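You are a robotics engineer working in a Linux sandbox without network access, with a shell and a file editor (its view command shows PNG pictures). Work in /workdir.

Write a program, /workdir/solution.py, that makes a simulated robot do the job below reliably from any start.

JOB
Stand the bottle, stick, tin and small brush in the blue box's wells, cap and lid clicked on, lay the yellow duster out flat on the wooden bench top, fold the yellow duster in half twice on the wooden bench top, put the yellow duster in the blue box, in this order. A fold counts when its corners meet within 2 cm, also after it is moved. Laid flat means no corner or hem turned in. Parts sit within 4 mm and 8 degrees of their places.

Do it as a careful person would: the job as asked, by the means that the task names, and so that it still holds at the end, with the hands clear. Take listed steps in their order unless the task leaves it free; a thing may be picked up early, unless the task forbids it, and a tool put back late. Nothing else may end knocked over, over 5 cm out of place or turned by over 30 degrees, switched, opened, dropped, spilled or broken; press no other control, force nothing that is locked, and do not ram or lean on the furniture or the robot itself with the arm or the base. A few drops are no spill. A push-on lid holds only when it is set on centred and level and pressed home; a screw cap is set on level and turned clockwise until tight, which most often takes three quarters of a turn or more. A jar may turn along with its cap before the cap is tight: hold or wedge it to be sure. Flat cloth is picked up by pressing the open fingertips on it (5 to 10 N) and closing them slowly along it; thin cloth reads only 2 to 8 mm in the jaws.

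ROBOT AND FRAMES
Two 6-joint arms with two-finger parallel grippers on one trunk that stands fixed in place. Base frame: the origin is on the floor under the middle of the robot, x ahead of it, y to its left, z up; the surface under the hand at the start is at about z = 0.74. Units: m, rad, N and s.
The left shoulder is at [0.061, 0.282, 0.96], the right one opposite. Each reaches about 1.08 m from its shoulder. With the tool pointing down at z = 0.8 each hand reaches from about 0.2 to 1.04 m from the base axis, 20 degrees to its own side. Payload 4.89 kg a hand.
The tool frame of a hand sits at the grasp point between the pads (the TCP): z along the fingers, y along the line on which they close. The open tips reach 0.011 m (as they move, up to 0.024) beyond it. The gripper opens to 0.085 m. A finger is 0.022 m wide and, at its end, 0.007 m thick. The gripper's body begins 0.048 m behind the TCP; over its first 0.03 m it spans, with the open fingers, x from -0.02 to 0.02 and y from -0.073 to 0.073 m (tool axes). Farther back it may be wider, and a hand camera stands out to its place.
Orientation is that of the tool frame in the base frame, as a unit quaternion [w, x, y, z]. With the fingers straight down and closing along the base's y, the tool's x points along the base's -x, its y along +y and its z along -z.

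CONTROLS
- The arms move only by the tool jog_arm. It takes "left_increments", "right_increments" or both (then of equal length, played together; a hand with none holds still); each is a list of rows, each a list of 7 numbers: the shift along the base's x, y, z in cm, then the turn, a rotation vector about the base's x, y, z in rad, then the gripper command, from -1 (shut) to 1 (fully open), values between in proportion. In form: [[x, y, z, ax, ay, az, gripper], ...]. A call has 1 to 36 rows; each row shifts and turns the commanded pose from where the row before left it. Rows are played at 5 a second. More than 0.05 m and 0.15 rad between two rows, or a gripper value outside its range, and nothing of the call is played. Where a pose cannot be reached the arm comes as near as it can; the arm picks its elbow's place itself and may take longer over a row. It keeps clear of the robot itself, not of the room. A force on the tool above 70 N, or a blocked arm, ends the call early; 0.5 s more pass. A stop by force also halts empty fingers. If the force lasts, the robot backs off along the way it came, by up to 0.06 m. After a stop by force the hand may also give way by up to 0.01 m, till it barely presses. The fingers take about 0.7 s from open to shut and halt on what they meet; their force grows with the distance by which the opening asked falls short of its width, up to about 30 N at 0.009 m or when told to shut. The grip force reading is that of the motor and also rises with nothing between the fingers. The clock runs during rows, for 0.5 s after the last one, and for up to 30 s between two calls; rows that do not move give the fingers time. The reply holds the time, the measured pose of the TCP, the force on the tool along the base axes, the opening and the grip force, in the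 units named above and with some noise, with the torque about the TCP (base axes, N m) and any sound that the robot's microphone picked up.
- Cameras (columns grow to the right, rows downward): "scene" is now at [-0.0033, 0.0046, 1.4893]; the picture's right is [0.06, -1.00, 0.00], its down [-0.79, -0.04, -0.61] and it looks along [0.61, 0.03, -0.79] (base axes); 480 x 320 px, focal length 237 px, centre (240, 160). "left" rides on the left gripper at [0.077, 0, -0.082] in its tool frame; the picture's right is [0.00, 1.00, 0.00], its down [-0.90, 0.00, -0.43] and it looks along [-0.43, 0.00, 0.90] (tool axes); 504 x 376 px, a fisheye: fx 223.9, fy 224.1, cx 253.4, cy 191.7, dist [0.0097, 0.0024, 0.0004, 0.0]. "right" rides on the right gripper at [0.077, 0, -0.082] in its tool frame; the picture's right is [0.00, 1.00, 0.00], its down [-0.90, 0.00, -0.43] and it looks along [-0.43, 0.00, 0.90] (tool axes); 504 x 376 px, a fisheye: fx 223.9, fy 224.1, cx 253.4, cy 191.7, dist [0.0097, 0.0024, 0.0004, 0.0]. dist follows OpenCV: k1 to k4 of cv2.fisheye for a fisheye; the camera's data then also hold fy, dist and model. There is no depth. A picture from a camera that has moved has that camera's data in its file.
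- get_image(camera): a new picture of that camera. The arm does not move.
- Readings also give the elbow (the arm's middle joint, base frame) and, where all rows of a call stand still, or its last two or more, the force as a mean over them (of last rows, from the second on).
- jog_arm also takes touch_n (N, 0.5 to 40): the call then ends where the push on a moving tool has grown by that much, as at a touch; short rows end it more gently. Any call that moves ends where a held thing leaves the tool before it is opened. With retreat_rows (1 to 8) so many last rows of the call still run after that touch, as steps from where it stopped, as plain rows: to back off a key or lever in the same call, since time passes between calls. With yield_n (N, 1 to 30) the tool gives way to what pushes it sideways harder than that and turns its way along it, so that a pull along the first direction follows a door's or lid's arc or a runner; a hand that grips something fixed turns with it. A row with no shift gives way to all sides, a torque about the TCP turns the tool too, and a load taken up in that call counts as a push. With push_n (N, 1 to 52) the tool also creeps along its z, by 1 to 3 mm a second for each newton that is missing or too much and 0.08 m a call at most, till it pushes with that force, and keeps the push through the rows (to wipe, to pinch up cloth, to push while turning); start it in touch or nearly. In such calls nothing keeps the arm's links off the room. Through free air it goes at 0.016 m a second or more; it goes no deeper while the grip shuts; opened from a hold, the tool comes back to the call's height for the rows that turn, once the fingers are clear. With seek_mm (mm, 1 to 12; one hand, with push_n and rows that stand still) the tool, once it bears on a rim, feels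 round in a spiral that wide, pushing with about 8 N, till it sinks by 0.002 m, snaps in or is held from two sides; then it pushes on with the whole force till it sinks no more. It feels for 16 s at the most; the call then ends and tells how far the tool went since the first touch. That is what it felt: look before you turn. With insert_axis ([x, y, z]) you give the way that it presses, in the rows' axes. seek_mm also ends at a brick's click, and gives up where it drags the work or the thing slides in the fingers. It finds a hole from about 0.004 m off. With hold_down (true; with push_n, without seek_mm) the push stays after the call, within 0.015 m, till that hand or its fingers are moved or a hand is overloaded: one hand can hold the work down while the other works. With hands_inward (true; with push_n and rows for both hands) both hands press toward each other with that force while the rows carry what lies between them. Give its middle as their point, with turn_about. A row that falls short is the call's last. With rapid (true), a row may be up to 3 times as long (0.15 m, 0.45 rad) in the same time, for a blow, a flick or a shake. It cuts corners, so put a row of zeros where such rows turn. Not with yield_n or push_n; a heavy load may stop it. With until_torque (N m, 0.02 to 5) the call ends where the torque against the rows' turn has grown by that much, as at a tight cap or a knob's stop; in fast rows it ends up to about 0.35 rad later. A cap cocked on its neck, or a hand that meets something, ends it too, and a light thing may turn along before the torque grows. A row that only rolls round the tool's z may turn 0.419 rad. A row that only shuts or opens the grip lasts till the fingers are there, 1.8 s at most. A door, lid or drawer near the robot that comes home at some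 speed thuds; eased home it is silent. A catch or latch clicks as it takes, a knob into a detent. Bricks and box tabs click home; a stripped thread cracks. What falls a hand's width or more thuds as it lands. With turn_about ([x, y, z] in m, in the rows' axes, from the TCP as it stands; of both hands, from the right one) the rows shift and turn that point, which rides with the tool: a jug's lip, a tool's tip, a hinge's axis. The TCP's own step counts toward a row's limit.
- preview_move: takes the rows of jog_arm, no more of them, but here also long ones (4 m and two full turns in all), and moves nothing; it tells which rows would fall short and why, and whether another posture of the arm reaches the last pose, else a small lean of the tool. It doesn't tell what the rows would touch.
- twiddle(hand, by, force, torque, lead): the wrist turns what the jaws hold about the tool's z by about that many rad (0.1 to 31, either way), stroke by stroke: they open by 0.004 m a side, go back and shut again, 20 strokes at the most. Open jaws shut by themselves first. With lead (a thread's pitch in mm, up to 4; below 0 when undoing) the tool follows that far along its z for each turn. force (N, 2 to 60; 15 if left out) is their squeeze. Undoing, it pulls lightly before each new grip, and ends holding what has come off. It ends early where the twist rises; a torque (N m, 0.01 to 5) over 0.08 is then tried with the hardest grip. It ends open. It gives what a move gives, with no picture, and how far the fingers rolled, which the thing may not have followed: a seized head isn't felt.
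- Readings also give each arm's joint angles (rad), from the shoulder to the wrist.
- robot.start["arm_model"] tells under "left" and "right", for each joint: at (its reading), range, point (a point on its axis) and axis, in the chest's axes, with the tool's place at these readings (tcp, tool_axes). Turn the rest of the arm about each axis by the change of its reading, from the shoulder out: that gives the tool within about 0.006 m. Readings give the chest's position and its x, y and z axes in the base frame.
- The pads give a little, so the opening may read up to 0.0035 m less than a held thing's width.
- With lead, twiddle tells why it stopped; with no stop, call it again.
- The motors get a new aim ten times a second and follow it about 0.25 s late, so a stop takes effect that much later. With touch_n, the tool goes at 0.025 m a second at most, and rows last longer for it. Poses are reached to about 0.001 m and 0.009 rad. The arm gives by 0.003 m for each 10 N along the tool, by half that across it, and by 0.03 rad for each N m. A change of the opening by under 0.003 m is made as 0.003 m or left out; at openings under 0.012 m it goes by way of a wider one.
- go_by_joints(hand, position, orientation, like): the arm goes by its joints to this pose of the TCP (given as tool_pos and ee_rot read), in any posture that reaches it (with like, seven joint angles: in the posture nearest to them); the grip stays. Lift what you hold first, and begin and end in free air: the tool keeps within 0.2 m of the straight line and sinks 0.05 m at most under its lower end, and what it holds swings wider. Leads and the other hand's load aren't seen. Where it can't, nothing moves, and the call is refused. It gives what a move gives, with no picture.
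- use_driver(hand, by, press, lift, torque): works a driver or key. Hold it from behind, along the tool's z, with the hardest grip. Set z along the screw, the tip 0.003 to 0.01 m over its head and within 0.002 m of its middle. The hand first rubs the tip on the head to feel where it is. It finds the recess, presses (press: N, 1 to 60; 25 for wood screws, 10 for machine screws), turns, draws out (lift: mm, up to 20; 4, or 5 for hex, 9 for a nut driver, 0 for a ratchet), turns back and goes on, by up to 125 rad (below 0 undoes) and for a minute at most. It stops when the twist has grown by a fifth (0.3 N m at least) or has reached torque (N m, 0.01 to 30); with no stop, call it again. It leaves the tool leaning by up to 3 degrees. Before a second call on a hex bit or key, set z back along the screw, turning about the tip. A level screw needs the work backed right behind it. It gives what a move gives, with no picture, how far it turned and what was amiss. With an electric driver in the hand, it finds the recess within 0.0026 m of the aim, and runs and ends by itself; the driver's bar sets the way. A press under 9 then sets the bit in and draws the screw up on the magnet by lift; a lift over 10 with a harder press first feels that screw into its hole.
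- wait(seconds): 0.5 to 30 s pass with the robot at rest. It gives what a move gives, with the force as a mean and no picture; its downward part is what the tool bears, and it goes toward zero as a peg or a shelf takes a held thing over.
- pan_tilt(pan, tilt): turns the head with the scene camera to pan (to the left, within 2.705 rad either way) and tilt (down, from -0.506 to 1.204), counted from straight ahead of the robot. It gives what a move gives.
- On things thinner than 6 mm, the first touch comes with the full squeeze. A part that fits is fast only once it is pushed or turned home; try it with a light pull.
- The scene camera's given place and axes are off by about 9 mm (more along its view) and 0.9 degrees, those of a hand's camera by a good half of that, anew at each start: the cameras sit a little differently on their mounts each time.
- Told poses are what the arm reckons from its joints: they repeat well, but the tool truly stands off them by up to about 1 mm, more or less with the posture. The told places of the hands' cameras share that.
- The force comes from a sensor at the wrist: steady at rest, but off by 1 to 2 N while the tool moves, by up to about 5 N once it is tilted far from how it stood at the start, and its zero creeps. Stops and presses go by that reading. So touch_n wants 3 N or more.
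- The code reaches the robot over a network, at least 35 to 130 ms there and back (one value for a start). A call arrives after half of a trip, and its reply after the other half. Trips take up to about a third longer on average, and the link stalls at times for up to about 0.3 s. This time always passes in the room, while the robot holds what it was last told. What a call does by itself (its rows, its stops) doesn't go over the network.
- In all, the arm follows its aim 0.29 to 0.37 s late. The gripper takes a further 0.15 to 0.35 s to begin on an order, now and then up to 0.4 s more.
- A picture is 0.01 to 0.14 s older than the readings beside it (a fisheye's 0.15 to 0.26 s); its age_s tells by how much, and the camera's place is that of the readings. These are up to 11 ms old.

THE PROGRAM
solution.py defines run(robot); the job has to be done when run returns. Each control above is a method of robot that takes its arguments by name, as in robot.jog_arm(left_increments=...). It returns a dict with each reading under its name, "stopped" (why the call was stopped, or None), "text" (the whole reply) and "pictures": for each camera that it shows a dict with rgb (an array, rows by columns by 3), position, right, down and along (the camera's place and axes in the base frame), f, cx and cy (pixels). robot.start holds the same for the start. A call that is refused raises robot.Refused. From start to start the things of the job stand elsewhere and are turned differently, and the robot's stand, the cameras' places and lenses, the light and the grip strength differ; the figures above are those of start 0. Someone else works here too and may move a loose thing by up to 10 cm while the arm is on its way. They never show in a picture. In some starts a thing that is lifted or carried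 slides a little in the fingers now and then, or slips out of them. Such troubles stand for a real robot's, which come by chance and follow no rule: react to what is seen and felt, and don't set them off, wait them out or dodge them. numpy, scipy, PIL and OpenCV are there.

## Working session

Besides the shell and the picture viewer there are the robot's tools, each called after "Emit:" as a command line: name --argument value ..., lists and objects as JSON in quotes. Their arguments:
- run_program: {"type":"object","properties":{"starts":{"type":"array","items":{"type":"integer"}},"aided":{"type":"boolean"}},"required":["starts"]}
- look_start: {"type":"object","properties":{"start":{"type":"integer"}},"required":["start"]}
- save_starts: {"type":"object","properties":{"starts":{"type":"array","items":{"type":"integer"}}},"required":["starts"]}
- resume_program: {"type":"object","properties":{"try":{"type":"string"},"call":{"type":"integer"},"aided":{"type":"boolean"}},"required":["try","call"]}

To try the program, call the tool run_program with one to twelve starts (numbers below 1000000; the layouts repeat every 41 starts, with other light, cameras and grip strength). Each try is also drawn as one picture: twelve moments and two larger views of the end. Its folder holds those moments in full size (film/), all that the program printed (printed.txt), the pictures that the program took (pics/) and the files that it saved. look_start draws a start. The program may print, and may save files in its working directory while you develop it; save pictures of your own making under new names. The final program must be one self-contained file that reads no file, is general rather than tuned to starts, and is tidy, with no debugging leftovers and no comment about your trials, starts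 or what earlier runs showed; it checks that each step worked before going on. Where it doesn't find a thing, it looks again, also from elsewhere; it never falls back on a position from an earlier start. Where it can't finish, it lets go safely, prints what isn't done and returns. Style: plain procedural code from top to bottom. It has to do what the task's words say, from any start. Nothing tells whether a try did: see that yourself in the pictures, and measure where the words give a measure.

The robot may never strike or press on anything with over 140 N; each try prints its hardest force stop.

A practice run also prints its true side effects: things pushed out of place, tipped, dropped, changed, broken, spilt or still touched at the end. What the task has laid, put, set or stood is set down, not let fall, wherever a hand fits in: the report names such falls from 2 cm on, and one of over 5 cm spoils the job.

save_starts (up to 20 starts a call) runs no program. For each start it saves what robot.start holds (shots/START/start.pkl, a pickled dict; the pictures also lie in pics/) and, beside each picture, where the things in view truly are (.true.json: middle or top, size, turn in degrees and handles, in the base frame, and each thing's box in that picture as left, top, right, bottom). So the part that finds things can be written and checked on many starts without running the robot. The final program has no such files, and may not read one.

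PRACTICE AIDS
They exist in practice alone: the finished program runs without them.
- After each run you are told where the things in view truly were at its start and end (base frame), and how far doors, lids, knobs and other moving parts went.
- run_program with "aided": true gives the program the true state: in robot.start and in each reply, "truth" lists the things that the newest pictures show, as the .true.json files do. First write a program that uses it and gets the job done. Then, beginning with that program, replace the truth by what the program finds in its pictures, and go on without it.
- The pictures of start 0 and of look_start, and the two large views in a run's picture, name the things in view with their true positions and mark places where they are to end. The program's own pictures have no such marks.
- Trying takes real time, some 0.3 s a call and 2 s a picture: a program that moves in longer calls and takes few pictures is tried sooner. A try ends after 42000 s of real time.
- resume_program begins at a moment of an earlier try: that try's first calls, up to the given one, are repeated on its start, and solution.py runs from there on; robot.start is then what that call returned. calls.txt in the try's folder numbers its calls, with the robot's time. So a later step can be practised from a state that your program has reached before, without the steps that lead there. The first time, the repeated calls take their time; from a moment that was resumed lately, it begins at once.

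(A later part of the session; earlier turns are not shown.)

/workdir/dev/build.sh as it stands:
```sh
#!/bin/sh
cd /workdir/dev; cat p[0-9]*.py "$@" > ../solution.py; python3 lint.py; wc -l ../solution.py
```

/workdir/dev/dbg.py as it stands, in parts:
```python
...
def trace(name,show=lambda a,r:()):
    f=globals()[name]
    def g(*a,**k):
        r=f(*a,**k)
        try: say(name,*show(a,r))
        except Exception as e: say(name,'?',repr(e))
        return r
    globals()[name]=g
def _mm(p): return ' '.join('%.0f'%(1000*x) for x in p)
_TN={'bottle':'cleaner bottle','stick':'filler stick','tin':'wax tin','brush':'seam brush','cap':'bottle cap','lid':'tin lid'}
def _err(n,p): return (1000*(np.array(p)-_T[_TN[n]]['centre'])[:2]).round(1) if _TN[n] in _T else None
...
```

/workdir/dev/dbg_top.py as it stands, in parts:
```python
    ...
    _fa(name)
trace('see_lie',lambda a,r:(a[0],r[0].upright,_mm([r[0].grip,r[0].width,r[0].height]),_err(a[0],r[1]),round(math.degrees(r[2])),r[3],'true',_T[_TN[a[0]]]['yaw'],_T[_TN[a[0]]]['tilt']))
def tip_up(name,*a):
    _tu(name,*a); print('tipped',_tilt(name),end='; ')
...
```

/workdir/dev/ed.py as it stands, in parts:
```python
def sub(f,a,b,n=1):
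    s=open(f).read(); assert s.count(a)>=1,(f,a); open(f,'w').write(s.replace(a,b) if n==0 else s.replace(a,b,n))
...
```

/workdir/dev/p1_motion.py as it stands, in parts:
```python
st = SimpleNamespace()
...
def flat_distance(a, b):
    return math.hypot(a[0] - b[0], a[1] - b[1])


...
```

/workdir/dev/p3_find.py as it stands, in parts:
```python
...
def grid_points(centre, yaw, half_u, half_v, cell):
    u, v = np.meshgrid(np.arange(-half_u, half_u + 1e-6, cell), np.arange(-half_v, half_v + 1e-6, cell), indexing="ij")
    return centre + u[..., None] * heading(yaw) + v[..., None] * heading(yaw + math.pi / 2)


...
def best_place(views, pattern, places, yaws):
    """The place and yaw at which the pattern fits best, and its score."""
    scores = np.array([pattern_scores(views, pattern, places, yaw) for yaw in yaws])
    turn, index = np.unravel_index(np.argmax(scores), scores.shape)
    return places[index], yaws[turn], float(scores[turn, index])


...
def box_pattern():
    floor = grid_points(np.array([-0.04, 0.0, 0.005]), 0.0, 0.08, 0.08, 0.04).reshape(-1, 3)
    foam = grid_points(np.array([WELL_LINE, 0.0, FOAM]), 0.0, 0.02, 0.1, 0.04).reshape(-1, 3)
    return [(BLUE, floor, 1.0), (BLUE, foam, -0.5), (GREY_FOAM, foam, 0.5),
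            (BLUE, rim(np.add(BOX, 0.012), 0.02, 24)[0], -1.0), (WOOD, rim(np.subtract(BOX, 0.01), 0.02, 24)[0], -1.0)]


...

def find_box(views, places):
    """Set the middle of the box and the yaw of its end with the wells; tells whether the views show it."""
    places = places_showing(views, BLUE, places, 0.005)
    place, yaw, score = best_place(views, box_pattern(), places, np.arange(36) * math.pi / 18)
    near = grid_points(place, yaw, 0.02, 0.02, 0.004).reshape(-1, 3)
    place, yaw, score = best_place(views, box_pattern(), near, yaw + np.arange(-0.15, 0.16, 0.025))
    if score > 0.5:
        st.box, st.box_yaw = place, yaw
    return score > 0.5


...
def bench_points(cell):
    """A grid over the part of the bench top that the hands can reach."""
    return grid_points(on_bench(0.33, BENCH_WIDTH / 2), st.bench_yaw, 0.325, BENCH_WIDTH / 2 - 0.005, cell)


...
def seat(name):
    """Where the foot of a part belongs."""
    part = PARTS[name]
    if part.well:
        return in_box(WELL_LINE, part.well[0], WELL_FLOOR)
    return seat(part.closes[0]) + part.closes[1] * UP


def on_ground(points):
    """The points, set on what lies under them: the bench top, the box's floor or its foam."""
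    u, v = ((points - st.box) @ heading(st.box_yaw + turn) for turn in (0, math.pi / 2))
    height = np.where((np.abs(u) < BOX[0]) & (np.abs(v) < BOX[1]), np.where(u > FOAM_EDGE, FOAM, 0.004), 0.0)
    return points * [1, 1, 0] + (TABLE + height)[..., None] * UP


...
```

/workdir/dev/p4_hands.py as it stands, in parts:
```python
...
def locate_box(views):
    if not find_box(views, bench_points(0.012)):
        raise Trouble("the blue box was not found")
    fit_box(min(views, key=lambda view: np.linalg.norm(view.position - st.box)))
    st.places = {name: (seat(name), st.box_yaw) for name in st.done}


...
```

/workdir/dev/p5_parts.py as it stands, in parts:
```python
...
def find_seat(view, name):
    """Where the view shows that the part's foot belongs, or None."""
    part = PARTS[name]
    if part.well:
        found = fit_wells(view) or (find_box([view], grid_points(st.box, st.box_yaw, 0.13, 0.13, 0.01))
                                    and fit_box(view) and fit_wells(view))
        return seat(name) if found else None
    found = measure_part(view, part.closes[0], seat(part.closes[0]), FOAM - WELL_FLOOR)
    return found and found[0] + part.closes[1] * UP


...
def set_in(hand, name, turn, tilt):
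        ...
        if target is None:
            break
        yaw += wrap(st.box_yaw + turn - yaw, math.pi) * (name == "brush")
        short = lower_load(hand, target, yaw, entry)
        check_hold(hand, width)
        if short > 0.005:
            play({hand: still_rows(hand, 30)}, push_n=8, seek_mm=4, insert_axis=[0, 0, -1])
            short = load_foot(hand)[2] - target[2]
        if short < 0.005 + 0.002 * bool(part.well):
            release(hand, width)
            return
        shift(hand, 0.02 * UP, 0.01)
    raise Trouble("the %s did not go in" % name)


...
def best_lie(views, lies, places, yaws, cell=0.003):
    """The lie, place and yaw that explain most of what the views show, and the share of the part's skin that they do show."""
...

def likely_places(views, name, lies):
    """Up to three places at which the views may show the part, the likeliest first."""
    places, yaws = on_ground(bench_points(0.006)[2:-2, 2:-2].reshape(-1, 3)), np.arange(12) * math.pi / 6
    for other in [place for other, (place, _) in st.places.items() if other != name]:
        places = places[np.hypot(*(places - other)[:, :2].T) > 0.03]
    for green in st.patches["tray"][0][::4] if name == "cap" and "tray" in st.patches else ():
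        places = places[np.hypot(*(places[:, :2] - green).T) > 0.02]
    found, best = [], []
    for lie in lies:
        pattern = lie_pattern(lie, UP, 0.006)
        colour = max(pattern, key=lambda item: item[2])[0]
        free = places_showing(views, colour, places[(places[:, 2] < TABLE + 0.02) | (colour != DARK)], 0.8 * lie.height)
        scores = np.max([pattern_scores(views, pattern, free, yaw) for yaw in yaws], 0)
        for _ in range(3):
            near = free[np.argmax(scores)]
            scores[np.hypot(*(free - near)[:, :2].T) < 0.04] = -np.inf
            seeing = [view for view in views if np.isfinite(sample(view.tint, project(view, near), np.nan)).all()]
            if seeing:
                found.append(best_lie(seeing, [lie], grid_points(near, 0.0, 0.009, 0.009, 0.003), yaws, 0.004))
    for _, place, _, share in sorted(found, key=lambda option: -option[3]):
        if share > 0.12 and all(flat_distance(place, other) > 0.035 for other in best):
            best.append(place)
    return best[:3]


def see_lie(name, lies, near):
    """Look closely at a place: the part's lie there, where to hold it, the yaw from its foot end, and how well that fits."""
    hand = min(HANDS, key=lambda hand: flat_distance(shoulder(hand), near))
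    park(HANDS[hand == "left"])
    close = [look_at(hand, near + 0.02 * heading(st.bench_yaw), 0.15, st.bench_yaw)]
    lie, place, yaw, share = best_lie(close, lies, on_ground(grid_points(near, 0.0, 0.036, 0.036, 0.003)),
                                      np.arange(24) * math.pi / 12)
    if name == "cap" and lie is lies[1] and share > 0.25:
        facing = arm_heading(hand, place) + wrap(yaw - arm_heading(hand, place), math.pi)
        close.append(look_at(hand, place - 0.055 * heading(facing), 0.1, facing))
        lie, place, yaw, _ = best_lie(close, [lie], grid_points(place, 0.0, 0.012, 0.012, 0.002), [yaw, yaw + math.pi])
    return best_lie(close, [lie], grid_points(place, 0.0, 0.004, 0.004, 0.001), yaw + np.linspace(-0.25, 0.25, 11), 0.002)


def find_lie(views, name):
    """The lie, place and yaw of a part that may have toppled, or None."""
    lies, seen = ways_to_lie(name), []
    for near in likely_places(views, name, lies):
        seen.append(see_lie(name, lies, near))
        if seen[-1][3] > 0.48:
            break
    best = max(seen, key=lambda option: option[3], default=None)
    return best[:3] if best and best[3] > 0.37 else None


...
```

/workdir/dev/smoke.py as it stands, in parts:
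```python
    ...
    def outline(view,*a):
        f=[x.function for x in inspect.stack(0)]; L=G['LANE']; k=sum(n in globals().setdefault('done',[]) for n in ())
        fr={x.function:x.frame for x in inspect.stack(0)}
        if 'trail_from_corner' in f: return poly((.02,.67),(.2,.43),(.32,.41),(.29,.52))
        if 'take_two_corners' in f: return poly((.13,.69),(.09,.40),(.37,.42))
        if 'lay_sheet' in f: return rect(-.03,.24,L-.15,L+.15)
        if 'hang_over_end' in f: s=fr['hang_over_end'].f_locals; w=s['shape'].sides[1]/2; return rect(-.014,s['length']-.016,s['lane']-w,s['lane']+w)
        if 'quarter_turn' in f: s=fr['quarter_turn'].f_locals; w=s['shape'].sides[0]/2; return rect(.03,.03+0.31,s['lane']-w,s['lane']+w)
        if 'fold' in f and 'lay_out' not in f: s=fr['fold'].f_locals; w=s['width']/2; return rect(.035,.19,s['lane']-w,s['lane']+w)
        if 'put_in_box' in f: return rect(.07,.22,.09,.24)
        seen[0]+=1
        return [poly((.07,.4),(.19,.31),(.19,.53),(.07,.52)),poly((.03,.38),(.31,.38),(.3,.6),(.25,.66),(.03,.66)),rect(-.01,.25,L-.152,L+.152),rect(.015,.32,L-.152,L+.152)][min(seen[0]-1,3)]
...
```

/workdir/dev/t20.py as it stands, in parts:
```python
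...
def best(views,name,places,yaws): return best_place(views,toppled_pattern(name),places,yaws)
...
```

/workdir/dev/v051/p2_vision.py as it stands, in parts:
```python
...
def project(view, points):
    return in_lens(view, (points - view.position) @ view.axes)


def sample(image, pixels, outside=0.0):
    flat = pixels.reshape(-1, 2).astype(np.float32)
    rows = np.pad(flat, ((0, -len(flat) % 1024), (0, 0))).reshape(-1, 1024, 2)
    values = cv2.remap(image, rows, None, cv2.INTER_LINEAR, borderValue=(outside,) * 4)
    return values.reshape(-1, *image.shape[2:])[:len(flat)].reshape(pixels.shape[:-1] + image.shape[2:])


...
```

```bash
cd /workdir/dev; cat > /tmp/e.py <<'EOF'
from ed import *
f='p5_parts.py'
sub(f,'''    for other in [place for other, (place, _) in st.places.items() if other != name]:''','''    for other in [seat(name)] + [place for other, (place, _) in st.places.items() if other != name]:''')
sub(f,'''            seeing = [view for view in views if np.isfinite(sample(view.tint, project(view, near), np.nan)).all()]
            if seeing:
                found.append(best_lie(seeing, [lie], grid_points(near, 0.0, 0.009, 0.009, 0.003), yaws, 0.004))
''','''            if showing(views, near):
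                found.append(best_lie(showing(views, near), [lie], grid_points(near, 0.0, 0.009, 0.009, 0.003), yaws, 0.004))
''')
sub(f,'''def likely_places(''','''def showing(views, point):
    return [view for view in views if np.isfinite(sample(view.tint, project(view, point), np.nan)).all()]


def likely_places(''')
sub(f,'''    return best[:3]

''','''    if name in st.places and all(flat_distance(st.places[name][0], other) > 0.02 for other in best[:3]):
        best.insert(1, st.places[name][0])
    return best[:4]

''')
sub(f,'Up to three places','Up to four places')
sub(f,'def see_lie(name, lies, near):','def see_lie(views, name, lies, near):')
sub(f,'''best_lie(close, lies, on_ground(grid_points(near, 0.0, 0.036, 0.036, 0.003)),
                                      np.arange(24) * math.pi / 12)''','''best_lie(close + showing(views, near), lies,
                                      on_ground(grid_points(near, 0.0, 0.036, 0.036, 0.003)), np.arange(24) * math.pi / 12)''')
sub(f,'''    return best_lie(close, [lie], grid_points(place, 0.0, 0.004, 0.004, 0.001), yaw''','''    return best_lie(close, [lie], grid_points(place, 0.0, 0.006, 0.006, 0.001), yaw''')
sub(f,'see_lie(name, lies, near))','see_lie(views, name, lies, near))')
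sub(f,'seen[-1][3] > 0.48','seen[-1][3] > 0.45')
sub(f,'best[3] > 0.37','best[3] > 0.26')
sub(f,'if short < 0.005 + 0.002 * bool(part.well):','if -0.008 < short < 0.005 + 0.002 * bool(part.well):')
sub(f,'find_box([view], grid_points(st.box, st.box_yaw, 0.13, 0.13, 0.01))','find_box([view], grid_points(st.box, st.box_yaw, 0.13, 0.13, 0.01), st.box_yaw)')
f='p3_find.py'
sub(f,'def find_box(views, places):','def find_box(views, places, last_yaw=None):')
sub(f,'''    place, yaw, score = best_place(views, box_pattern(), places, np.arange(36) * math.pi / 18)''','''    yaws = np.arange(36) * math.pi / 18 if last_yaw is None else last_yaw + np.arange(-4, 5) * math.pi / 18
    place, yaw, score = best_place(views, box_pattern(), places, yaws)''')
sub('p4_hands.py','find_box(views, bench_points(0.012))','find_box(views, bench_points(0.012), st.box_yaw)')
sub('dbg_top.py',"trace('see_lie',lambda a,r:(a[0],r[0].upright,_mm([r[0].grip,r[0].width,r[0].height]),_err(a[0],r[1]),round(math.degrees(r[2])),r[3],'true',_T[_TN[a[0]]]['yaw'],_T[_TN[a[0]]]['tilt']))\n","")
open('dbg.py','a').write("trace('see_lie',lambda a,r:(a[1],r[0].upright,_mm([r[0].grip,r[0].width,r[0].height]),_err(a[1],r[1]),round(math.degrees(r[2])),r[3],'true',_T[_TN[a[1]]]['yaw'],_T[_TN[a[1]]]['tilt']))\n")
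EOF
PYTHONPATH=. python3 /tmp/e.py; cat > dbg_v.py <<'EOF'
TCAP=1250; _VAR={6:1,8:1,15:1,16:1}
EOF
./build.sh; python3 smoke.py 0 39; ./build.sh dbg.py dbg_cloth.py dbg_var.py dbg_v.py dbg_close.py; sed -i 's/G\[.survey.\]=lambda:None/G["survey"]=lambda:None/' smoke.py; python3 smoke.py 6 2>&1 | tail -8; cp -r p?_*.py /tmp/ ; mkdir -p v054; cp p?_*.py v054/
```

```text
1863 ../solution.py
  lean added left [-0.028  0.686  0.193] 0.05
0 ok, time 310
  lean added left [-0.028  0.686  0.193] 0.05
39 ok, time 310
1990 ../solution.py
CRASH KeyError("local variable ''length'' is not defined") (43, 'outline')
6 ok, time 153
```

```bash
cd /workdir/dev; sed -i 's/fr={x.function:x.frame for x in inspect.stack(0)}/fr={x.function:x.frame for x in inspect.stack(0)[::-1]}/' smoke.py; python3 smoke.py 6 7 2>&1 | tail -12 | cut -c1-200; tail -5 /tmp/smoke/say.txt | cut -c1-200
```

```text
  lean added left [-0.028  0.686  0.193] 0.05
F1 pairs 69 75 seen 155 310 0
F2 spread 196 seen 155 155 0
F2 spread 196 seen 150 150 0
6 ok, time 330
  lean added left [-0.028  0.686  0.193] 0.05
F1 pairs 62 74 seen 155 310 0
F2 spread 195 seen 155 155 0
F2 spread 195 seen 150 150 0
7 ok, time 333
[137 308s p7] clamp_edge tips -3 531 2 op 2.0 F [0, 0, 0] / -3 428 2 op 2.0 F [0, 0, 0] 128 490 10 | 190 532 5 | 142 349 10 | 83 368 1 open 0.25
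[140 318s p8] pre-slip_off tips 87 217 19 op 2.0 F [0, 0, 0] / 87 113 19 op 2.0 F [0, 0, 0] 128 490 10 | 190 532 5 | 142 349 10 | 83 368 1 open 0.25
[145 329s p8] see_duster  128 490 10 | 190 532 5 | 142 349 10 | 83 368 1 open 0.25
[145 329s p8] shape_of sides 150 150 yaw -0.0 gap 0 near 70 240, 70 90, far 220 240, 220 90,
F2 spread 195 seen 150 150 0
```

Emit:
run_program --starts '[6,8,15,16,7,19,14,21,23,12,28,29]' --aided true

```text
start 6: the program ran to its end; ended at 998 s after 537 calls; force stops 0; side effects: none; picture: runs/055_start6/film.png
truly, at the start (base frame, m): cleaner bottle middle [0.584, 0.201, 0.79], turned -81.0 degrees; filler stick middle [0.806, -0.077, 0.769], turned 58.0 degrees; wax tin middle [0.853, -0.181, 0.759], turned -121.0 degrees; seam brush middle [0.758, 0.036, 0.757], turned -112.0 degrees; bottle cap middle [0.581, 0.09, 0.753], turned -45.0 degrees; tin lid middle [0.835, 0.08, 0.745], turned -75.0 degrees; yellow duster middle [0.667, 0.14, 0.758], its own corners [[0.689, 0.196, 0.75], [0.762, 0.181, 0.745], [0.595, 0.078, 0.741], [0.57, 0.142, 0.741]], 26% lying open; wooden bench top top [1.064, -0.308, 0.74], turned -45.0 degrees; blue box top [0.471, -0.047, 0.744], turned -45.0 degrees; green tray middle [0.636, -0.325, 0.752], turned -45.0 degrees; care kit box middle [0.499, -0.074, 0.756], turned -45.0 degrees
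truly, at the end (base frame, m): cleaner bottle middle [0.625, -0.093, 0.804], turned -22.0 degrees; filler stick middle [0.588, -0.128, 0.783], turned 132.0 degrees; wax tin middle [0.55, -0.167, 0.773], turned -92.0 degrees; seam brush middle [0.506, -0.208, 0.771], turned 134.0 degrees; bottle cap middle [0.625, -0.093, 0.846], turned 0.0 degrees; tin lid middle [0.55, -0.167, 0.79], turned -15.0 degrees; yellow duster middle [0.748, 0.178, 0.742], its own corners [[0.744, -0.041, 0.741], [0.534, 0.183, 0.744], [0.746, 0.401, 0.748], [0.961, 0.182, 0.744]], 94% lying open; wooden bench top top [1.064, -0.308, 0.74], turned -45.0 degrees; blue box top [0.461, -0.039, 0.744], turned -46.0 degrees; green tray middle [0.636, -0.325, 0.752], turned -45.0 degrees
cap: the duster lay on the cap
F1 pairs 4 9 seen 155 313 5
F2 spread 7 seen 162 158 3
BOX spread 8 seen 157 157 4
duster: forced redo at 728
flat again at 998
time cap

start 8: the program ran to its end; ended at 1239 s after 644 calls; force stops 0; side effects: none; picture: runs/055_start8/film.png
truly, at the start (base frame, m): cleaner bottle middle [0.53, 0.157, 0.79], turned -60.0 degrees; filler stick middle [0.825, -0.122, 0.769], turned 89.0 degrees; wax tin middle [0.905, 0.098, 0.759], turned 148.0 degrees; seam brush middle [0.829, 0.004, 0.757], turned -176.0 degrees; bottle cap middle [0.546, 0.055, 0.753], turned -45.0 degrees; tin lid middle [0.72, -0.095, 0.745], turned -76.0 degrees; yellow duster middle [0.632, 0.104, 0.758], its own corners [[0.654, 0.16, 0.75], [0.726, 0.146, 0.745], [0.56, 0.043, 0.741], [0.535, 0.106, 0.741]], 26% lying open; wooden bench top top [1.029, -0.343, 0.74], turned -45.0 degrees; blue box top [0.436, -0.082, 0.744], turned -45.0 degrees; care kit box middle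 [0.463, -0.11, 0.756], turned -45.0 degrees; green tray middle [0.601, -0.361, 0.752], turned -45.0 degrees
truly, at the end (base frame, m): cleaner bottle middle [0.592, -0.133, 0.804], turned -1.0 degrees; filler stick middle [0.557, -0.167, 0.783], turned 122.0 degrees; wax tin middle [0.515, -0.206, 0.773], turned -177.0 degrees; seam brush middle [0.474, -0.248, 0.771], turned 134.0 degrees; bottle cap middle [0.592, -0.133, 0.846], turned 70.0 degrees; tin lid middle [0.515, -0.206, 0.79], turned -2.0 degrees; yellow duster middle [0.709, 0.154, 0.742], its own corners [[0.927, 0.148, 0.745], [0.713, 0.35, 0.75], [0.49, 0.165, 0.743], [0.694, -0.051, 0.753]], 97% lying open; wooden bench top top [1.029, -0.343, 0.74], turned -45.0 degrees; blue box top [0.43, -0.079, 0.744], turned -46.0 degrees; green tray middle [0.601, -0.361, 0.752], turned -45.0 degrees
  [81] STOP stopped in row 10 (left hand): the held thing left the tool; the commanded pose is now the
  [81] heard: thud
tin: it slipped out of the fingers
cap: the duster lay on the cap
F1 pairs 4 7 seen 156 314 4
F2 spread 9 seen 161 160 3
BOX spread 9 seen 154 157 4
duster: forced redo at 1048
flat again at 1239
time cap

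start 15: the program ran to its end; ended at 940 s after 506 calls; force stops 0; side effects: none; picture: runs/055_start15/film.png
truly, at the start (base frame, m): cleaner bottle middle [0.631, 0.242, 0.79], turned 127.0 degrees; filler stick middle [0.924, 0.072, 0.769], turned -105.0 degrees; wax tin middle [0.675, 0.055, 0.759], turned -42.0 degrees; seam brush middle [0.949, 0.142, 0.757], turned 84.0 degrees; bottle cap middle [0.802, -0.052, 0.753], turned -122.0 degrees; tin lid middle [0.728, 0.014, 0.745], turned -45.0 degrees; yellow duster middle [0.702, 0.175, 0.758], its own corners [[0.724, 0.231, 0.75], [0.797, 0.217, 0.744], [0.629, 0.116, 0.741], [0.604, 0.178, 0.741]], 26% lying open; wooden bench top top [1.1, -0.272, 0.74], turned -45.0 degrees; blue box top [0.507, -0.012, 0.744], turned -45.0 degrees; green tray middle [0.672, -0.29, 0.752], turned -45.0 degrees; care kit box middle [0.534, -0.039, 0.756], turned -45.0 degrees
truly, at the end (base frame, m): cleaner bottle middle [0.663, -0.059, 0.804], turned -154.0 degrees; filler stick middle [0.627, -0.094, 0.783], turned -47.0 degrees; wax tin middle [0.585, -0.133, 0.773], turned 76.0 degrees; seam brush middle [0.544, -0.175, 0.771], turned -46.0 degrees; bottle cap middle [0.663, -0.059, 0.846], turned -48.0 degrees; tin lid middle [0.585, -0.133, 0.79], turned -1.0 degrees; yellow duster middle [0.778, 0.217, 0.741], its own corners [[0.556, 0.221, 0.741], [0.774, 0.427, 0.752], [0.999, 0.219, 0.741], [0.774, -0.001, 0.744]], 100% lying open; wooden bench top top [1.1, -0.272, 0.74], turned -45.0 degrees; blue box top [0.499, -0.006, 0.744], turned -46.0 degrees; green tray middle [0.672, -0.29, 0.752], turned -45.0 degrees
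  [197] SHORT right hand out of reach: row 9 (row 9: joint 3 at its end (1 is at the shoulder); short by 0.001 m and 0.0 rad) right joints allow a tur
F1 pairs 5 11 seen 156 315 4
F2 spread 11 seen 161 159 4
BOX spread 9 seen 157 156 3
duster: forced redo at 757
flat again at 940
time cap

start 16: the program ran to its end; ended at 1255 s after 621 calls; force stops 0; side effects: none; picture: runs/055_start16/film.png
truly, at the start (base frame, m): cleaner bottle middle [0.584, 0.212, 0.79], turned -28.0 degrees; filler stick middle [0.891, 0.099, 0.769], turned -57.0 degrees; wax tin middle [0.94, 0.137, 0.759], turned -84.0 degrees; seam brush middle [0.878, -0.012, 0.757], turned -88.0 degrees; bottle cap middle [0.675, 0.053, 0.753], turned -47.0 degrees; tin lid middle [0.787, -0.049, 0.745], turned 99.0 degrees; yellow duster middle [0.702, 0.175, 0.757], its own corners [[0.724, 0.231, 0.75], [0.797, 0.217, 0.744], [0.629, 0.116, 0.741], [0.605, 0.178, 0.741]], 26% lying open; wooden bench top top [1.1, -0.272, 0.74], turned -45.0 degrees; blue box top [0.507, -0.012, 0.744], turned -45.0 degrees; green tray middle [0.672, -0.29, 0.752], turned -45.0 degrees; care kit box middle [0.534, -0.039, 0.756], turned -45.0 degrees
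truly, at the end (base frame, m): cleaner bottle middle [0.657, -0.06, 0.804], turned 31.0 degrees; filler stick middle [0.62, -0.095, 0.783], turned 1.0 degrees; wax tin middle [0.58, -0.132, 0.773], turned -2.0 degrees; seam brush middle [0.537, -0.173, 0.771], turned -46.0 degrees; bottle cap middle [0.657, -0.06, 0.846], turned 72.0 degrees; tin lid middle [0.58, -0.132, 0.79], turned 171.0 degrees; yellow duster middle [0.49, -0.007, 0.749], its own corners [[0.506, 0.104, 0.745], [0.477, 0.09, 0.745], [0.495, 0.091, 0.745], [0.472, 0.1, 0.751]], 27% lying open; wooden bench top top [1.1, -0.272, 0.74], turned -45.0 degrees; blue box top [0.495, -0.003, 0.744], turned -47.0 degrees; green tray middle [0.672, -0.29, 0.752], turned -45.0 degrees
  [137] STOP stopped in row 12 (left hand): it sank and bears again, or is held from two sides; the com
duster: the hands do not hold two neighbouring corners
  [232] SHORT  left hand out of reach: row 2 (row 2: joint 3 at its end (1 is at the shoulder); short by 0.026 m and 0.0 rad) right_tool_pos: [0.7583,
  [316] SHORT  left hand out of reach: row 14 (row 14: joint 3 at its end (1 is at the shoulder); short by 0.004 m and 0.0 rad) right_tool_pos: [0.746
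duster: the hands do not hold two neighbouring corners
  [318] SHORT  left hand out of reach: row 1 (row 1: joint 3 at its end (1 is at the shoulder); short by 0.019 m and 0.0 rad) right_tool_pos: [0.7464,
F1 pairs 6 13 seen 157 319 7
F2 spread 33 seen 159 167 15
BOX spread 35 seen 156 166 13
duster: forced redo at 1249
time cap

start 7: the program ran to its end; ended at 960 s after 534 calls; force stops 0; side effects: none; picture: runs/055_start7/film.png
truly, at the start (base frame, m): cleaner bottle middle [0.609, 0.249, 0.79], turned -167.0 degrees; filler stick middle [0.904, -0.037, 0.769], turned 53.0 degrees; wax tin middle [0.659, 0.062, 0.759], turned -40.0 degrees; seam brush middle [0.74, 0.04, 0.757], turned 177.0 degrees; bottle cap middle [0.617, 0.126, 0.753], turned -45.0 degrees; tin lid middle [0.852, 0.032, 0.745], turned 58.0 degrees; yellow duster middle [0.703, 0.176, 0.76], its own corners [[0.724, 0.231, 0.75], [0.797, 0.217, 0.745], [0.634, 0.122, 0.75], [0.606, 0.177, 0.741]], 25% lying open; wooden bench top top [1.1, -0.272, 0.74], turned -45.0 degrees; blue box top [0.507, -0.012, 0.744], turned -45.0 degrees; green tray middle [0.672, -0.29, 0.752], turned -45.0 degrees; care kit box middle [0.534, -0.039, 0.756], turned -45.0 degrees
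truly, at the end (base frame, m): cleaner bottle middle [0.662, -0.061, 0.804], turned -124.0 degrees; filler stick middle [0.624, -0.096, 0.783], turned 81.0 degrees; wax tin middle [0.586, -0.134, 0.773], turned -57.0 degrees; seam brush middle [0.542, -0.177, 0.771], turned 134.0 degrees; bottle cap middle [0.662, -0.061, 0.846], turned -74.0 degrees; tin lid middle [0.586, -0.134, 0.79], turned 117.0 degrees; yellow duster middle [0.495, 0.0, 0.748], its own corners [[0.5, 0.107, 0.749], [0.502, 0.105, 0.746], [0.492, 0.104, 0.746], [0.504, 0.102, 0.747]], 27% lying open; wooden bench top top [1.1, -0.272, 0.74], turned -45.0 degrees; blue box top [0.499, -0.007, 0.744], turned -46.0 degrees; green tray middle [0.672, -0.29, 0.752], turned -45.0 degrees
tin: the duster lay on the tin
cap: the duster lay on the cap
cap: the duster lay on the cap
cap: the duster lay on the cap
F1 pairs 5 11 seen 156 314 4
F2 spread 11 seen 160 159 5
BOX spread 12 seen 155 157 5

start 19: the program ran to its end; ended at 1069 s after 566 calls; force stops 0; side effects: none; picture: runs/055_start19/film.png
truly, at the start (base frame, m): cleaner bottle middle [0.541, 0.171, 0.79], turned -151.0 degrees; filler stick middle [0.954, 0.037, 0.769], turned -23.0 degrees; wax tin middle [0.776, 0.075, 0.759], turned -26.0 degrees; seam brush middle [0.884, 0.068, 0.757], turned -72.0 degrees; bottle cap middle [0.64, 0.022, 0.753], turned -30.0 degrees; tin lid middle [0.778, -0.076, 0.745], turned -143.0 degrees; yellow duster middle [0.666, 0.139, 0.757], its own corners [[0.689, 0.196, 0.75], [0.762, 0.181, 0.744], [0.594, 0.081, 0.741], [0.569, 0.142, 0.741]], 26% lying open; wooden bench top top [1.064, -0.308, 0.74], turned -45.0 degrees; blue box top [0.471, -0.047,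 0.744], turned -45.0 degrees; care kit box middle [0.499, -0.074, 0.756], turned -45.0 degrees; green tray middle [0.636, -0.325, 0.752], turned -45.0 degrees
truly, at the end (base frame, m): cleaner bottle middle [0.633, -0.089, 0.804], turned -91.0 degrees; filler stick middle [0.595, -0.125, 0.783], turned 37.0 degrees; wax tin middle [0.556, -0.165, 0.773], turned 53.0 degrees; seam brush middle [0.515, -0.206, 0.771], turned 135.0 degrees; bottle cap middle [0.633, -0.089, 0.846], turned 90.0 degrees; tin lid middle [0.556, -0.165, 0.79], turned -69.0 degrees; yellow duster middle [0.465, -0.03, 0.747], its own corners [[0.463, 0.078, 0.749], [0.467, 0.074, 0.746], [0.467, 0.073, 0.745], [0.466, 0.077, 0.749]], 27% lying open; wooden bench top top [1.064, -0.308, 0.74], turned -45.0 degrees; blue box top [0.468, -0.038, 0.744], turned -45.0 degrees; green tray middle [0.636, -0.325, 0.752], turned -45.0 degrees
  [101] STOP stopped in row 8 (left hand): the held thing left the tool; the commanded pose is now the 
  [101] heard: thud
brush: it slipped out of the fingers
  [335] STOP stopped in row 4 (right hand): the held thing left the tool; the commanded pose is now the
duster: it slipped out of the fingers
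F1 pairs 2 7 seen 156 316 3
F2 spread 9 seen 161 159 4
BOX spread 8 seen 158 156 3

start 14: the program ran to its end; ended at 729 s after 407 calls; force stops 0; side effects: none; picture: runs/055_start14/film.png
truly, at the start (base frame, m): cleaner bottle middle [0.482, 0.103, 0.79], turned -155.0 degrees; filler stick middle [0.743, -0.279, 0.769], turned -1.0 degrees; wax tin middle [0.626, -0.043, 0.759], turned -50.0 degrees; seam brush middle [0.847, -0.117, 0.757], turned 137.0 degrees; bottle cap middle [0.736, 0.026, 0.753], turned -156.0 degrees; tin lid middle [0.931, -0.05, 0.745], turned 102.0 degrees; yellow duster middle [0.631, 0.104, 0.757], its own corners [[0.654, 0.16, 0.75], [0.726, 0.146, 0.744], [0.559, 0.045, 0.741], [0.534, 0.107, 0.741]], 27% lying open; wooden bench top top [1.029, -0.343, 0.74], turned -45.0 degrees; blue box top [0.436, -0.082, 0.744], turned -45.0 degrees; green tray middle [0.601, -0.361, 0.752], turned -45.0 degrees; care kit box middle [0.463, -0.11, 0.756], turned -45.0 degrees
truly, at the end (base frame, m): cleaner bottle middle [0.588, -0.131, 0.804], turned -82.0 degrees; filler stick middle [0.552, -0.165, 0.783], turned 42.0 degrees; wax tin middle [0.511, -0.204, 0.773], turned 84.0 degrees; seam brush middle [0.468, -0.244, 0.771], turned -47.0 degrees; bottle cap middle [0.588, -0.131, 0.846], turned -98.0 degrees; tin lid middle [0.511, -0.204, 0.79], turned 130.0 degrees; yellow duster middle [0.421, -0.069, 0.747], its own corners [[0.425, 0.035, 0.746], [0.426, 0.036, 0.745], [0.429, 0.036, 0.745], [0.426, 0.037, 0.747]], 26% lying open; wooden bench top top [1.029, -0.343, 0.74], turned -45.0 degrees; blue box top [0.426, -0.075, 0.744], turned -46.0 degrees; green tray middle [0.601,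 -0.361, 0.752], turned -45.0 degrees
F1 pairs 3 4 seen 156 316 4
F2 spread 5 seen 160 158 4
BOX spread 4 seen 156 157 4

start 21: the program ran to its end; ended at 1055 s after 557 calls; force stops 0; side effects: none; picture: runs/055_start21/film.png
truly, at the start (base frame, m): cleaner bottle middle [0.627, 0.251, 0.79], turned 149.0 degrees; filler stick middle [0.852, -0.078, 0.769], turned -31.0 degrees; wax tin middle [0.668, 0.074, 0.759], turned -45.0 degrees; seam brush middle [0.937, 0.072, 0.757], turned 2.0 degrees; bottle cap middle [0.573, 0.168, 0.753], turned 61.0 degrees; tin lid middle [0.851, 0.021, 0.745], turned 64.0 degrees; yellow duster middle [0.702, 0.176, 0.758], its own corners [[0.724, 0.231, 0.75], [0.797, 0.217, 0.744], [0.627, 0.118, 0.741], [0.605, 0.177, 0.741]], 25% lying open; wooden bench top top [1.1, -0.272, 0.74], turned -45.0 degrees; blue box top [0.507, -0.012, 0.744], turned -45.0 degrees; green tray middle [0.672, -0.29, 0.752], turned -45.0 degrees; care kit box middle [0.534, -0.039, 0.756], turned -45.0 degrees
truly, at the end (base frame, m): cleaner bottle middle [0.666, -0.06, 0.804], turned -168.0 degrees; filler stick middle [0.628, -0.096, 0.783], turned -76.0 degrees; wax tin middle [0.587, -0.133, 0.773], turned 154.0 degrees; seam brush middle [0.546, -0.178, 0.772], turned -46.0 degrees; bottle cap middle [0.666, -0.06, 0.846], turned 120.0 degrees; tin lid middle [0.587, -0.133, 0.79], turned 122.0 degrees; yellow duster middle [0.498, -0.004, 0.748], its own corners [[0.508, 0.096, 0.745], [0.499, 0.104, 0.745], [0.505, 0.101, 0.747], [0.504, 0.098, 0.745]], 26% lying open; wooden bench top top [1.1, -0.272, 0.74], turned -45.0 degrees; blue box top [0.501, -0.007, 0.744], turned -46.0 degrees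; green tray middle [0.672, -0.29, 0.752], turned -45.0 degrees
  [51] STOP stopped in row 11 (right hand): the held thing left the tool; the commanded pose is now th
  [51] heard: thud
stick: it slipped out of the fingers
tin: the duster lay on the tin
  [185] STOP stopped in row 5 (left hand): the held thing left the tool; the commanded pose is now the 
tin: it slipped out of the fingers
F1 pairs 5 8 seen 156 314 9
F2 spread 14 seen 160 158 5
BOX spread 12 seen 157 156 5

start 23: the program ran to its end; ended at 720 s after 389 calls; force stops 0; side effects: none; picture: runs/055_start23/film.png
truly, at the start (base frame, m): cleaner bottle middle [0.563, 0.17, 0.79], turned -43.0 degrees; filler stick middle [0.8, -0.08, 0.769], turned -5.0 degrees; wax tin middle [0.928, 0.07, 0.759], turned 53.0 degrees; seam brush middle [0.858, 0.031, 0.757], turned 100.0 degrees; bottle cap middle [0.632, 0.248, 0.753], turned 74.0 degrees; tin lid middle [0.762, -0.006, 0.745], turned -9.0 degrees; yellow duster middle [0.702, 0.175, 0.757], its own corners [[0.724, 0.231, 0.75], [0.797, 0.217, 0.744], [0.629, 0.116, 0.741], [0.605, 0.178, 0.741]], 26% lying open; wooden bench top top [1.1, -0.272, 0.74], turned -45.0 degrees; blue box top [0.507, -0.012, 0.744], turned -45.0 degrees; green tray middle [0.672, -0.29, 0.752], turned -45.0 degrees; care kit box middle [0.534, -0.039, 0.756], turned -45.0 degrees
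truly, at the end (base frame, m): cleaner bottle middle [0.665, -0.063, 0.804], turned 16.0 degrees; filler stick middle [0.627, -0.098, 0.783], turned 69.0 degrees; wax tin middle [0.587, -0.137, 0.773], turned 136.0 degrees; seam brush middle [0.544, -0.177, 0.771], turned 134.0 degrees; bottle cap middle [0.665, -0.063, 0.846], turned 134.0 degrees; tin lid middle [0.587, -0.137, 0.79], turned 52.0 degrees; yellow duster middle [0.496, -0.001, 0.747], its own corners [[0.5, 0.102, 0.746], [0.499, 0.105, 0.746], [0.505, 0.099, 0.748], [0.498, 0.106, 0.745]], 26% lying open; wooden bench top top [1.1, -0.272, 0.74], turned -45.0 degrees; blue box top [0.501, -0.008, 0.744], turned -46.0 degrees; green tray middle [0.672, -0.29, 0.752], turned -45.0 degrees
  [59] STOP stopped in row 21 (left hand): it sank and bears again, or is held from two sides; the com
F1 pairs 6 10 seen 156 315 3
F2 spread 10 seen 160 158 4
BOX spread 10 seen 154 157 3

start 12: the program ran to its end; ended at 1290 s after 659 calls; force stops 0; side effects: none; picture: runs/055_start12/film.png
truly, at the start (base frame, m): cleaner bottle middle [0.546, 0.163, 0.79], turned -14.0 degrees; filler stick middle [0.888, 0.021, 0.769], turned 108.0 degrees; wax tin middle [0.622, -0.036, 0.759], turned -27.0 degrees; seam brush middle [0.767, 0.024, 0.757], turned 142.0 degrees; bottle cap middle [0.546, 0.055, 0.753], turned -45.0 degrees; tin lid middle [0.829, -0.085, 0.745], turned -48.0 degrees; yellow duster middle [0.632, 0.104, 0.758], its own corners [[0.654, 0.16, 0.75], [0.726, 0.146, 0.745], [0.56, 0.043, 0.741], [0.535, 0.107, 0.741]], 26% lying open; wooden bench top top [1.029, -0.343, 0.74], turned -45.0 degrees; blue box top [0.436, -0.082, 0.744], turned -45.0 degrees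; green tray middle [0.601, -0.361, 0.752], turned -45.0 degrees; care kit box middle [0.463, -0.11, 0.756], turned -45.0 degrees
truly, at the end (base frame, m): cleaner bottle middle [0.592, -0.135, 0.804], turned 45.0 degrees; filler stick middle [0.556, -0.169, 0.783], turned 167.0 degrees; wax tin middle [0.514, -0.206, 0.773], turned 83.0 degrees; seam brush middle [0.471, -0.248, 0.771], turned 134.0 degrees; bottle cap middle [0.592, -0.135, 0.846], turned -16.0 degrees; tin lid middle [0.514, -0.206, 0.79], turned -19.0 degrees; yellow duster middle [0.424, -0.076, 0.747], its own corners [[0.432, 0.028, 0.746], [0.432, 0.03, 0.749], [0.434, 0.027, 0.745], [0.429, 0.028, 0.746]], 27% lying open; wooden bench top top [1.029, -0.343, 0.74], turned -45.0 degrees; blue box top [0.429, -0.079, 0.744], turned -46.0 degrees; care kit box middle [0.456, -0.107, 0.756], turned -46.0 degrees; green tray middle [0.601, -0.361, 0.752], turned -45.0 degrees
  [108] STOP stopped in row 1 (left hand): the held thing left the tool; the commanded pose is now the 
brush: it slipped out of the fingers
cap: the duster lay on the cap
  [200] STOP stopped in row 11 (left hand): it sank and bears again, or is held from two sides; the com
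  [438] STOP stopped in row 4 (right hand): the held thing left the tool; the commanded pose is now the
duster: it slipped out of the fingers
F1 pairs 6 8 seen 156 317 4
F2 spread 8 seen 162 159 4
time cap

start 28: the program ran to its end; ended at 773 s after 435 calls; force stops 0; side effects: none; picture: runs/055_start28/film.png
truly, at the start (base frame, m): cleaner bottle middle [0.576, 0.193, 0.79], turned -136.0 degrees; filler stick middle [0.924, 0.166, 0.769], turned 163.0 degrees; wax tin middle [0.72, 0.019, 0.759], turned -18.0 degrees; seam brush middle [0.879, 0.0, 0.757], turned -172.0 degrees; bottle cap middle [0.624, 0.242, 0.753], turned 109.0 degrees; tin lid middle [0.763, -0.161, 0.745], turned -143.0 degrees; yellow duster middle [0.702, 0.175, 0.757], its own corners [[0.724, 0.231, 0.75], [0.797, 0.217, 0.744], [0.629, 0.116, 0.741], [0.605, 0.178, 0.741]], 26% lying open; wooden bench top top [1.1, -0.272, 0.74], turned -45.0 degrees; blue box top [0.507, -0.012, 0.744], turned -45.0 degrees; care kit box middle [0.534, -0.039, 0.756], turned -45.0 degrees; green tray middle [0.672, -0.29, 0.752], turned -45.0 degrees
truly, at the end (base frame, m): cleaner bottle middle [0.672, -0.062, 0.804], turned -77.0 degrees; filler stick middle [0.637, -0.098, 0.783], turned -145.0 degrees; wax tin middle [0.596, -0.136, 0.773], turned 54.0 degrees; seam brush middle [0.554, -0.18, 0.771], turned 135.0 degrees; bottle cap middle [0.672, -0.062, 0.846], turned -177.0 degrees; tin lid middle [0.596, -0.136, 0.79], turned -123.0 degrees; yellow duster middle [0.504, -0.005, 0.747], its own corners [[0.509, 0.1, 0.748], [0.504, 0.099, 0.745], [0.508, 0.099, 0.745], [0.51, 0.102, 0.75]], 26% lying open; wooden bench top top [1.1, -0.272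, 0.74], turned -45.0 degrees; blue box top [0.508, -0.011, 0.744], turned -45.0 degrees; green tray middle [0.672, -0.29, 0.752], turned -45.0 degrees
  [154] STOP stopped in row 5 (right hand): the held thing left the tool; the commanded pose is now the
lid: it slipped out of the fingers
F1 pairs 2 5 seen 155 317 3
F2 spread 8 seen 161 160 4
BOX spread 8 seen 158 157 3

start 29: the program ran to its end; ended at 1266 s after 593 calls; force stops 0; side effects: none; picture: runs/055_start29/film.png
truly, at the start (base frame, m): cleaner bottle middle [0.582, 0.195, 0.79], turned -168.0 degrees; filler stick middle [0.858, 0.16, 0.769], turned -151.0 degrees; wax tin middle [0.639, 0.023, 0.759], turned -34.0 degrees; seam brush middle [0.761, 0.062, 0.757], turned -6.0 degrees; bottle cap middle [0.708, -0.152, 0.753], turned -94.0 degrees; tin lid middle [0.789, -0.063, 0.745], turned 122.0 degrees; yellow duster middle [0.666, 0.14, 0.758], its own corners [[0.689, 0.196, 0.75], [0.762, 0.181, 0.744], [0.593, 0.081, 0.741], [0.569, 0.142, 0.741]], 26% lying open; wooden bench top top [1.064, -0.307, 0.74], turned -45.0 degrees; blue box top [0.471, -0.047, 0.744], turned -45.0 degrees; green tray middle [0.636, -0.325, 0.752], turned -45.0 degrees; care kit box middle [0.499, -0.074, 0.756], turned -45.0 degrees
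truly, at the end (base frame, m): cleaner bottle middle [0.638, -0.1, 0.804], turned -107.0 degrees; filler stick middle [0.602, -0.137, 0.783], turned -90.0 degrees; wax tin middle [0.561, -0.176, 0.773], turned 106.0 degrees; seam brush middle [0.519, -0.218, 0.771], turned -45.0 degrees; bottle cap middle [0.638, -0.1, 0.846], turned -64.0 degrees; tin lid middle [0.561, -0.176, 0.79], turned -164.0 degrees; yellow duster middle [0.663, 0.188, 0.746], its own corners [[0.774, 0.38, 0.741], [0.571, 0.185, 0.784], [0.672, -0.036, 0.743], [0.571, 0.202, 0.74]], 44% lying open; wooden bench top top [1.064, -0.307, 0.74], turned -45.0 degrees; blue box top [0.474, -0.05, 0.744], turned -45.0 degrees; green tray middle [0.636, -0.325, 0.752], turned -45.0 degrees
  [247] STOP stopped in row 13 (right hand): the held thing left the tool; the commanded pose is now th
duster: it slipped out of the fingers
  [312] STOP stopped in row 5 (right hand): the held thing left the tool; the commanded pose is now the
duster: it slipped out of the fingers
  [410] STOP stopped in row 6 (left hand): the held thing left the tool; the commanded pose is now the 
duster: it slipped out of the fingers
  [466] STOP stopped in row 4 (left hand): the held thing left the tool; the commanded pose is now the 
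duster: it slipped out of the fingers
  [488] STOP stopped in row 6 (right hand): the held thing left the tool; the commanded pose is now the
duster: it slipped out of the fingers
  [552] SHORT right hand out of reach: row 9 (row 9: joint 3 at its end (1 is at the shoulder); short by 0.001 m and 0.0 rad) right joints allow a tur
  [585] STOP stopped in row 6 (left hand): the held thing left the tool; the commanded pose is now the 
duster: it slipped out of the fingers
time cap
```

```bash
cd /workdir/dev; mkdir -p v055; cp p?_*.py v055/; ls ../runs | tail -14 | tr '\n' ' '; cat tab.py | head -30; grep -n -v '^ ' ../runs/055_start16/say.txt | cut -c1-210 | tail -42
```

```text
054_start5 054_start9 055_start12 055_start14 055_start15 055_start16 055_start19 055_start21 055_start23 055_start28 055_start29 055_start6 055_start7 055_start8 # tab.py RUN : per stage after F1, offsets (du,dv,dz) within each of the two corner pairs, and between the pairs
import sys,re,glob,numpy as np
for f in sorted(glob.glob('../runs/%s_start*/say.txt'%sys.argv[1]),key=lambda f:int(re.findall(r'start(\d+)',f)[0])):
    if len(sys.argv)>2 and re.findall(r'start(\d+)',f)[0] not in sys.argv[2:]: continue
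    L=open(f).read().splitlines(); out=[]; pairs=None; last=None
    for l in L:
        m=re.search(r'((?:-?\d+ -?\d+ -?\d+ \| ){3}-?\d+ -?\d+ -?\d+) open',l)
        if m:
            C=np.array([[int(x) for x in c.split()] for c in m.group(1).split('|')]); last=C; tag=l.split()[3]; p=l.split()[2][:-1]
            if pairs and tag in('see_duster','clamp_edge','pre-slip_off'):
                (a,b),(c,d)=pairs; sp=max(np.linalg.norm(x-y) for x in C for y in C)
                out.append('%s%s:%d/%d'%(tag[0],p[1:],np.linalg.norm(C[a]-C[b]),np.linalg.norm(C[c]-C[d]))+('=%d'%sp if sp<150 else ''))
        if l.startswith('F1'):
            j=1+np.argmin([np.linalg.norm(last[0]-last[k]) for k in (1,2,3)]); pairs=((0,j),tuple(k for k in (1,2,3) if k!=j)); out.append('[F1 %s/%s]'%tuple(l.split()[2:4]))
        if l.startswith(('F2','BOX')): out.append('[%s]'%l.split()[0])
        if l.startswith('duster:'): pairs=None; out.append('!')
    print(re.findall(r'start(\d+)',f)[0],' '.join(out))
75:[466 974s p71] see_corner left 43 679 46 378 38 | 62 680 38 | 42 677 6 | 39 372 11 open 0.5
76:[468 976s p72] see_corner right 38 382 46 378 38 | 62 680 37 | 42 677 6 | 39 372 11 open 0.5
77:[470 977s p73] pre-slip_off tips 57 659 15 op 1.6 F [0, 4, 1] / 44 401 14 op 1.6 F [2, -2, 2] 32 381 29 | 45 684 28 | 40 678 7 | 35 373 11 open 0.49
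78:[477 993s p74] see_duster  24 378 6 | 36 683 1 | 39 677 1 | 34 371 5 open 0.51
79:[477 993s p74] shape_of sides 157 319 yaw -1.4 gap 7 near 34 685, 26 369, far 193 683, 184 363,
80:F1 pairs 6 13 seen 157 319 7
81:[490 1019s p75] see_duster  20 520 1 | 296 577 2 | 300 584 1 | 10 491 9 open 0.49
82:[490 1019s p75] shape_of sides 310 154 yaw 14.1 gap 12 near 20 510, 49 360, far 301 584, 350 436,
83:[498 1033s p76] see_duster  -4 570 1 | 288 561 2 | 291 568 1 | -20 544 8 open 0.5
84:[498 1033s p76] shape_of sides 316 155 yaw 0.8 gap 12 near -7 558, -14 408, far 291 566, 303 410,
85:[506 1046s p77] see_duster  -1 569 1 | 292 555 2 | 293 562 2 | -19 545 9 open 0.5
86:[506 1046s p77] shape_of sides 317 155 yaw -0.3 gap 12 near -5 557, -14 408, far 294 561, 304 405,
87:[514 1059s p78] see_duster  0 569 1 | 293 555 2 | 294 562 2 | -18 545 9 open 0.51
88:[514 1059s p78] shape_of sides 317 155 yaw -0.3 gap 12 near -4 556, -13 408, far 294 560, 304 405,
89:[522 1072s p79] see_duster  0 569 1 | 293 555 2 | 294 562 2 | -18 545 9 open 0.51
90:[522 1072s p79] shape_of sides 317 155 yaw -0.2 gap 13 near -4 555, -13 408, far 295 561, 304 405,
91:[522 1072s p79] hang_over_end near -4 555, -13 408,
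92:[541 1105s p83] clamp_edge tips -3 528 4 op 2.0 F [0, 6, 4] / -3 435 6 op 2.0 F [2, -4, 9] -1 569 1 | 291 542 2 | 292 550 2 | -16 545 10 open 0.49
93:[545 1118s p84] see_corner left 32 541 92 569 36 | 30 532 1 | 37 540 1 | 83 544 50 open 0.29
94:[547 1118s p85] see_corner right 45 383 92 569 36 | 30 532 1 | 37 540 1 | 83 544 50 open 0.29
95:[551 1133s p86] see_corner left 28 541 93 571 39 | 26 525 1 | 39 540 1 | 81 546 52 open 0.29
96:[553 1134s p87] see_corner right 41 388 93 571 39 | 26 525 1 | 39 540 1 | 81 546 52 open 0.29
97:[557 1147s p88] see_corner left 29 540 93 569 36 | 27 523 1 | 40 539 1 | 83 544 51 open 0.29
98:[559 1148s p89] see_corner right 42 386 93 569 36 | 27 523 1 | 40 539 1 | 83 544 51 open 0.29
99:[559 1148s p89] drape  93 569 36 | 27 523 1 | 40 539 1 | 83 544 51 open 0.29
100:[562 1151s p90] see_corner left 27 542 49 553 21 | 27 523 1 | 40 539 1 | 40 529 36 open 0.26
101:[564 1152s p91] see_corner right 42 389 49 553 21 | 27 523 1 | 40 539 1 | 40 529 36 open 0.26
102:[566 1154s p92] pre-slip_off tips 33 514 15 op 2.0 F [-2, -1, 0] / 57 422 16 op 2.0 F [3, 4, 2] 32 554 10 | 26 522 1 | 39 539 1 | 23 530 25 open 0.25
103:[573 1171s p93] see_duster  33 554 1 | 26 522 1 | 39 539 1 | 13 529 3 open 0.27
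104:[573 1171s p93] shape_of sides 159 167 yaw 1.5 gap 15 near 30 546, 36 394, far 182 551, 187 386,
105:F2 spread 33 seen 159 167 15
106:[584 1188s p95] see_duster  -11 571 1 | -18 539 -3 | -5 554 1 | -31 545 2 open 0.27
107:[584 1188s p95] shape_of sides 158 167 yaw -0.2 gap 15 near -13 564, -12 412, far 139 565, 138 398,
108:[584 1188s p95] hang_over_end near -13 564, -12 412,
109:[598 1212s p98] clamp_edge tips -3 538 6 op 3.2 F [1, 5, 8] / -2 439 10 op 2.9 F [4, -6, 15] -11 571 6 | -16 537 11 | -6 554 6 | -29 542 17 open 0.26
110:[601 1222s p99] pre-slip_off tips 86 214 18 op 2.3 F [0, 3, 4] / 87 115 15 op 2.3 F [4, -3, 12] 78 246 18 | 78 213 29 | 84 230 19 | 70 218 40 open 0.25
111:[608 1238s p100] see_duster  64 245 5 | 53 214 5 | 65 228 5 | 43 218 11 open 0.27
112:[608 1238s p100] shape_of sides 156 166 yaw -1.3 gap 13 near 63 237, 54 75, far 210 235, 207 70,
113:BOX spread 35 seen 156 166 13
114:duster: forced redo at 1249
115:[621 1255s p103] see_duster  64 245 5 | 53 214 5 | 65 228 5 | 43 218 11 open 0.27
116:time cap
```

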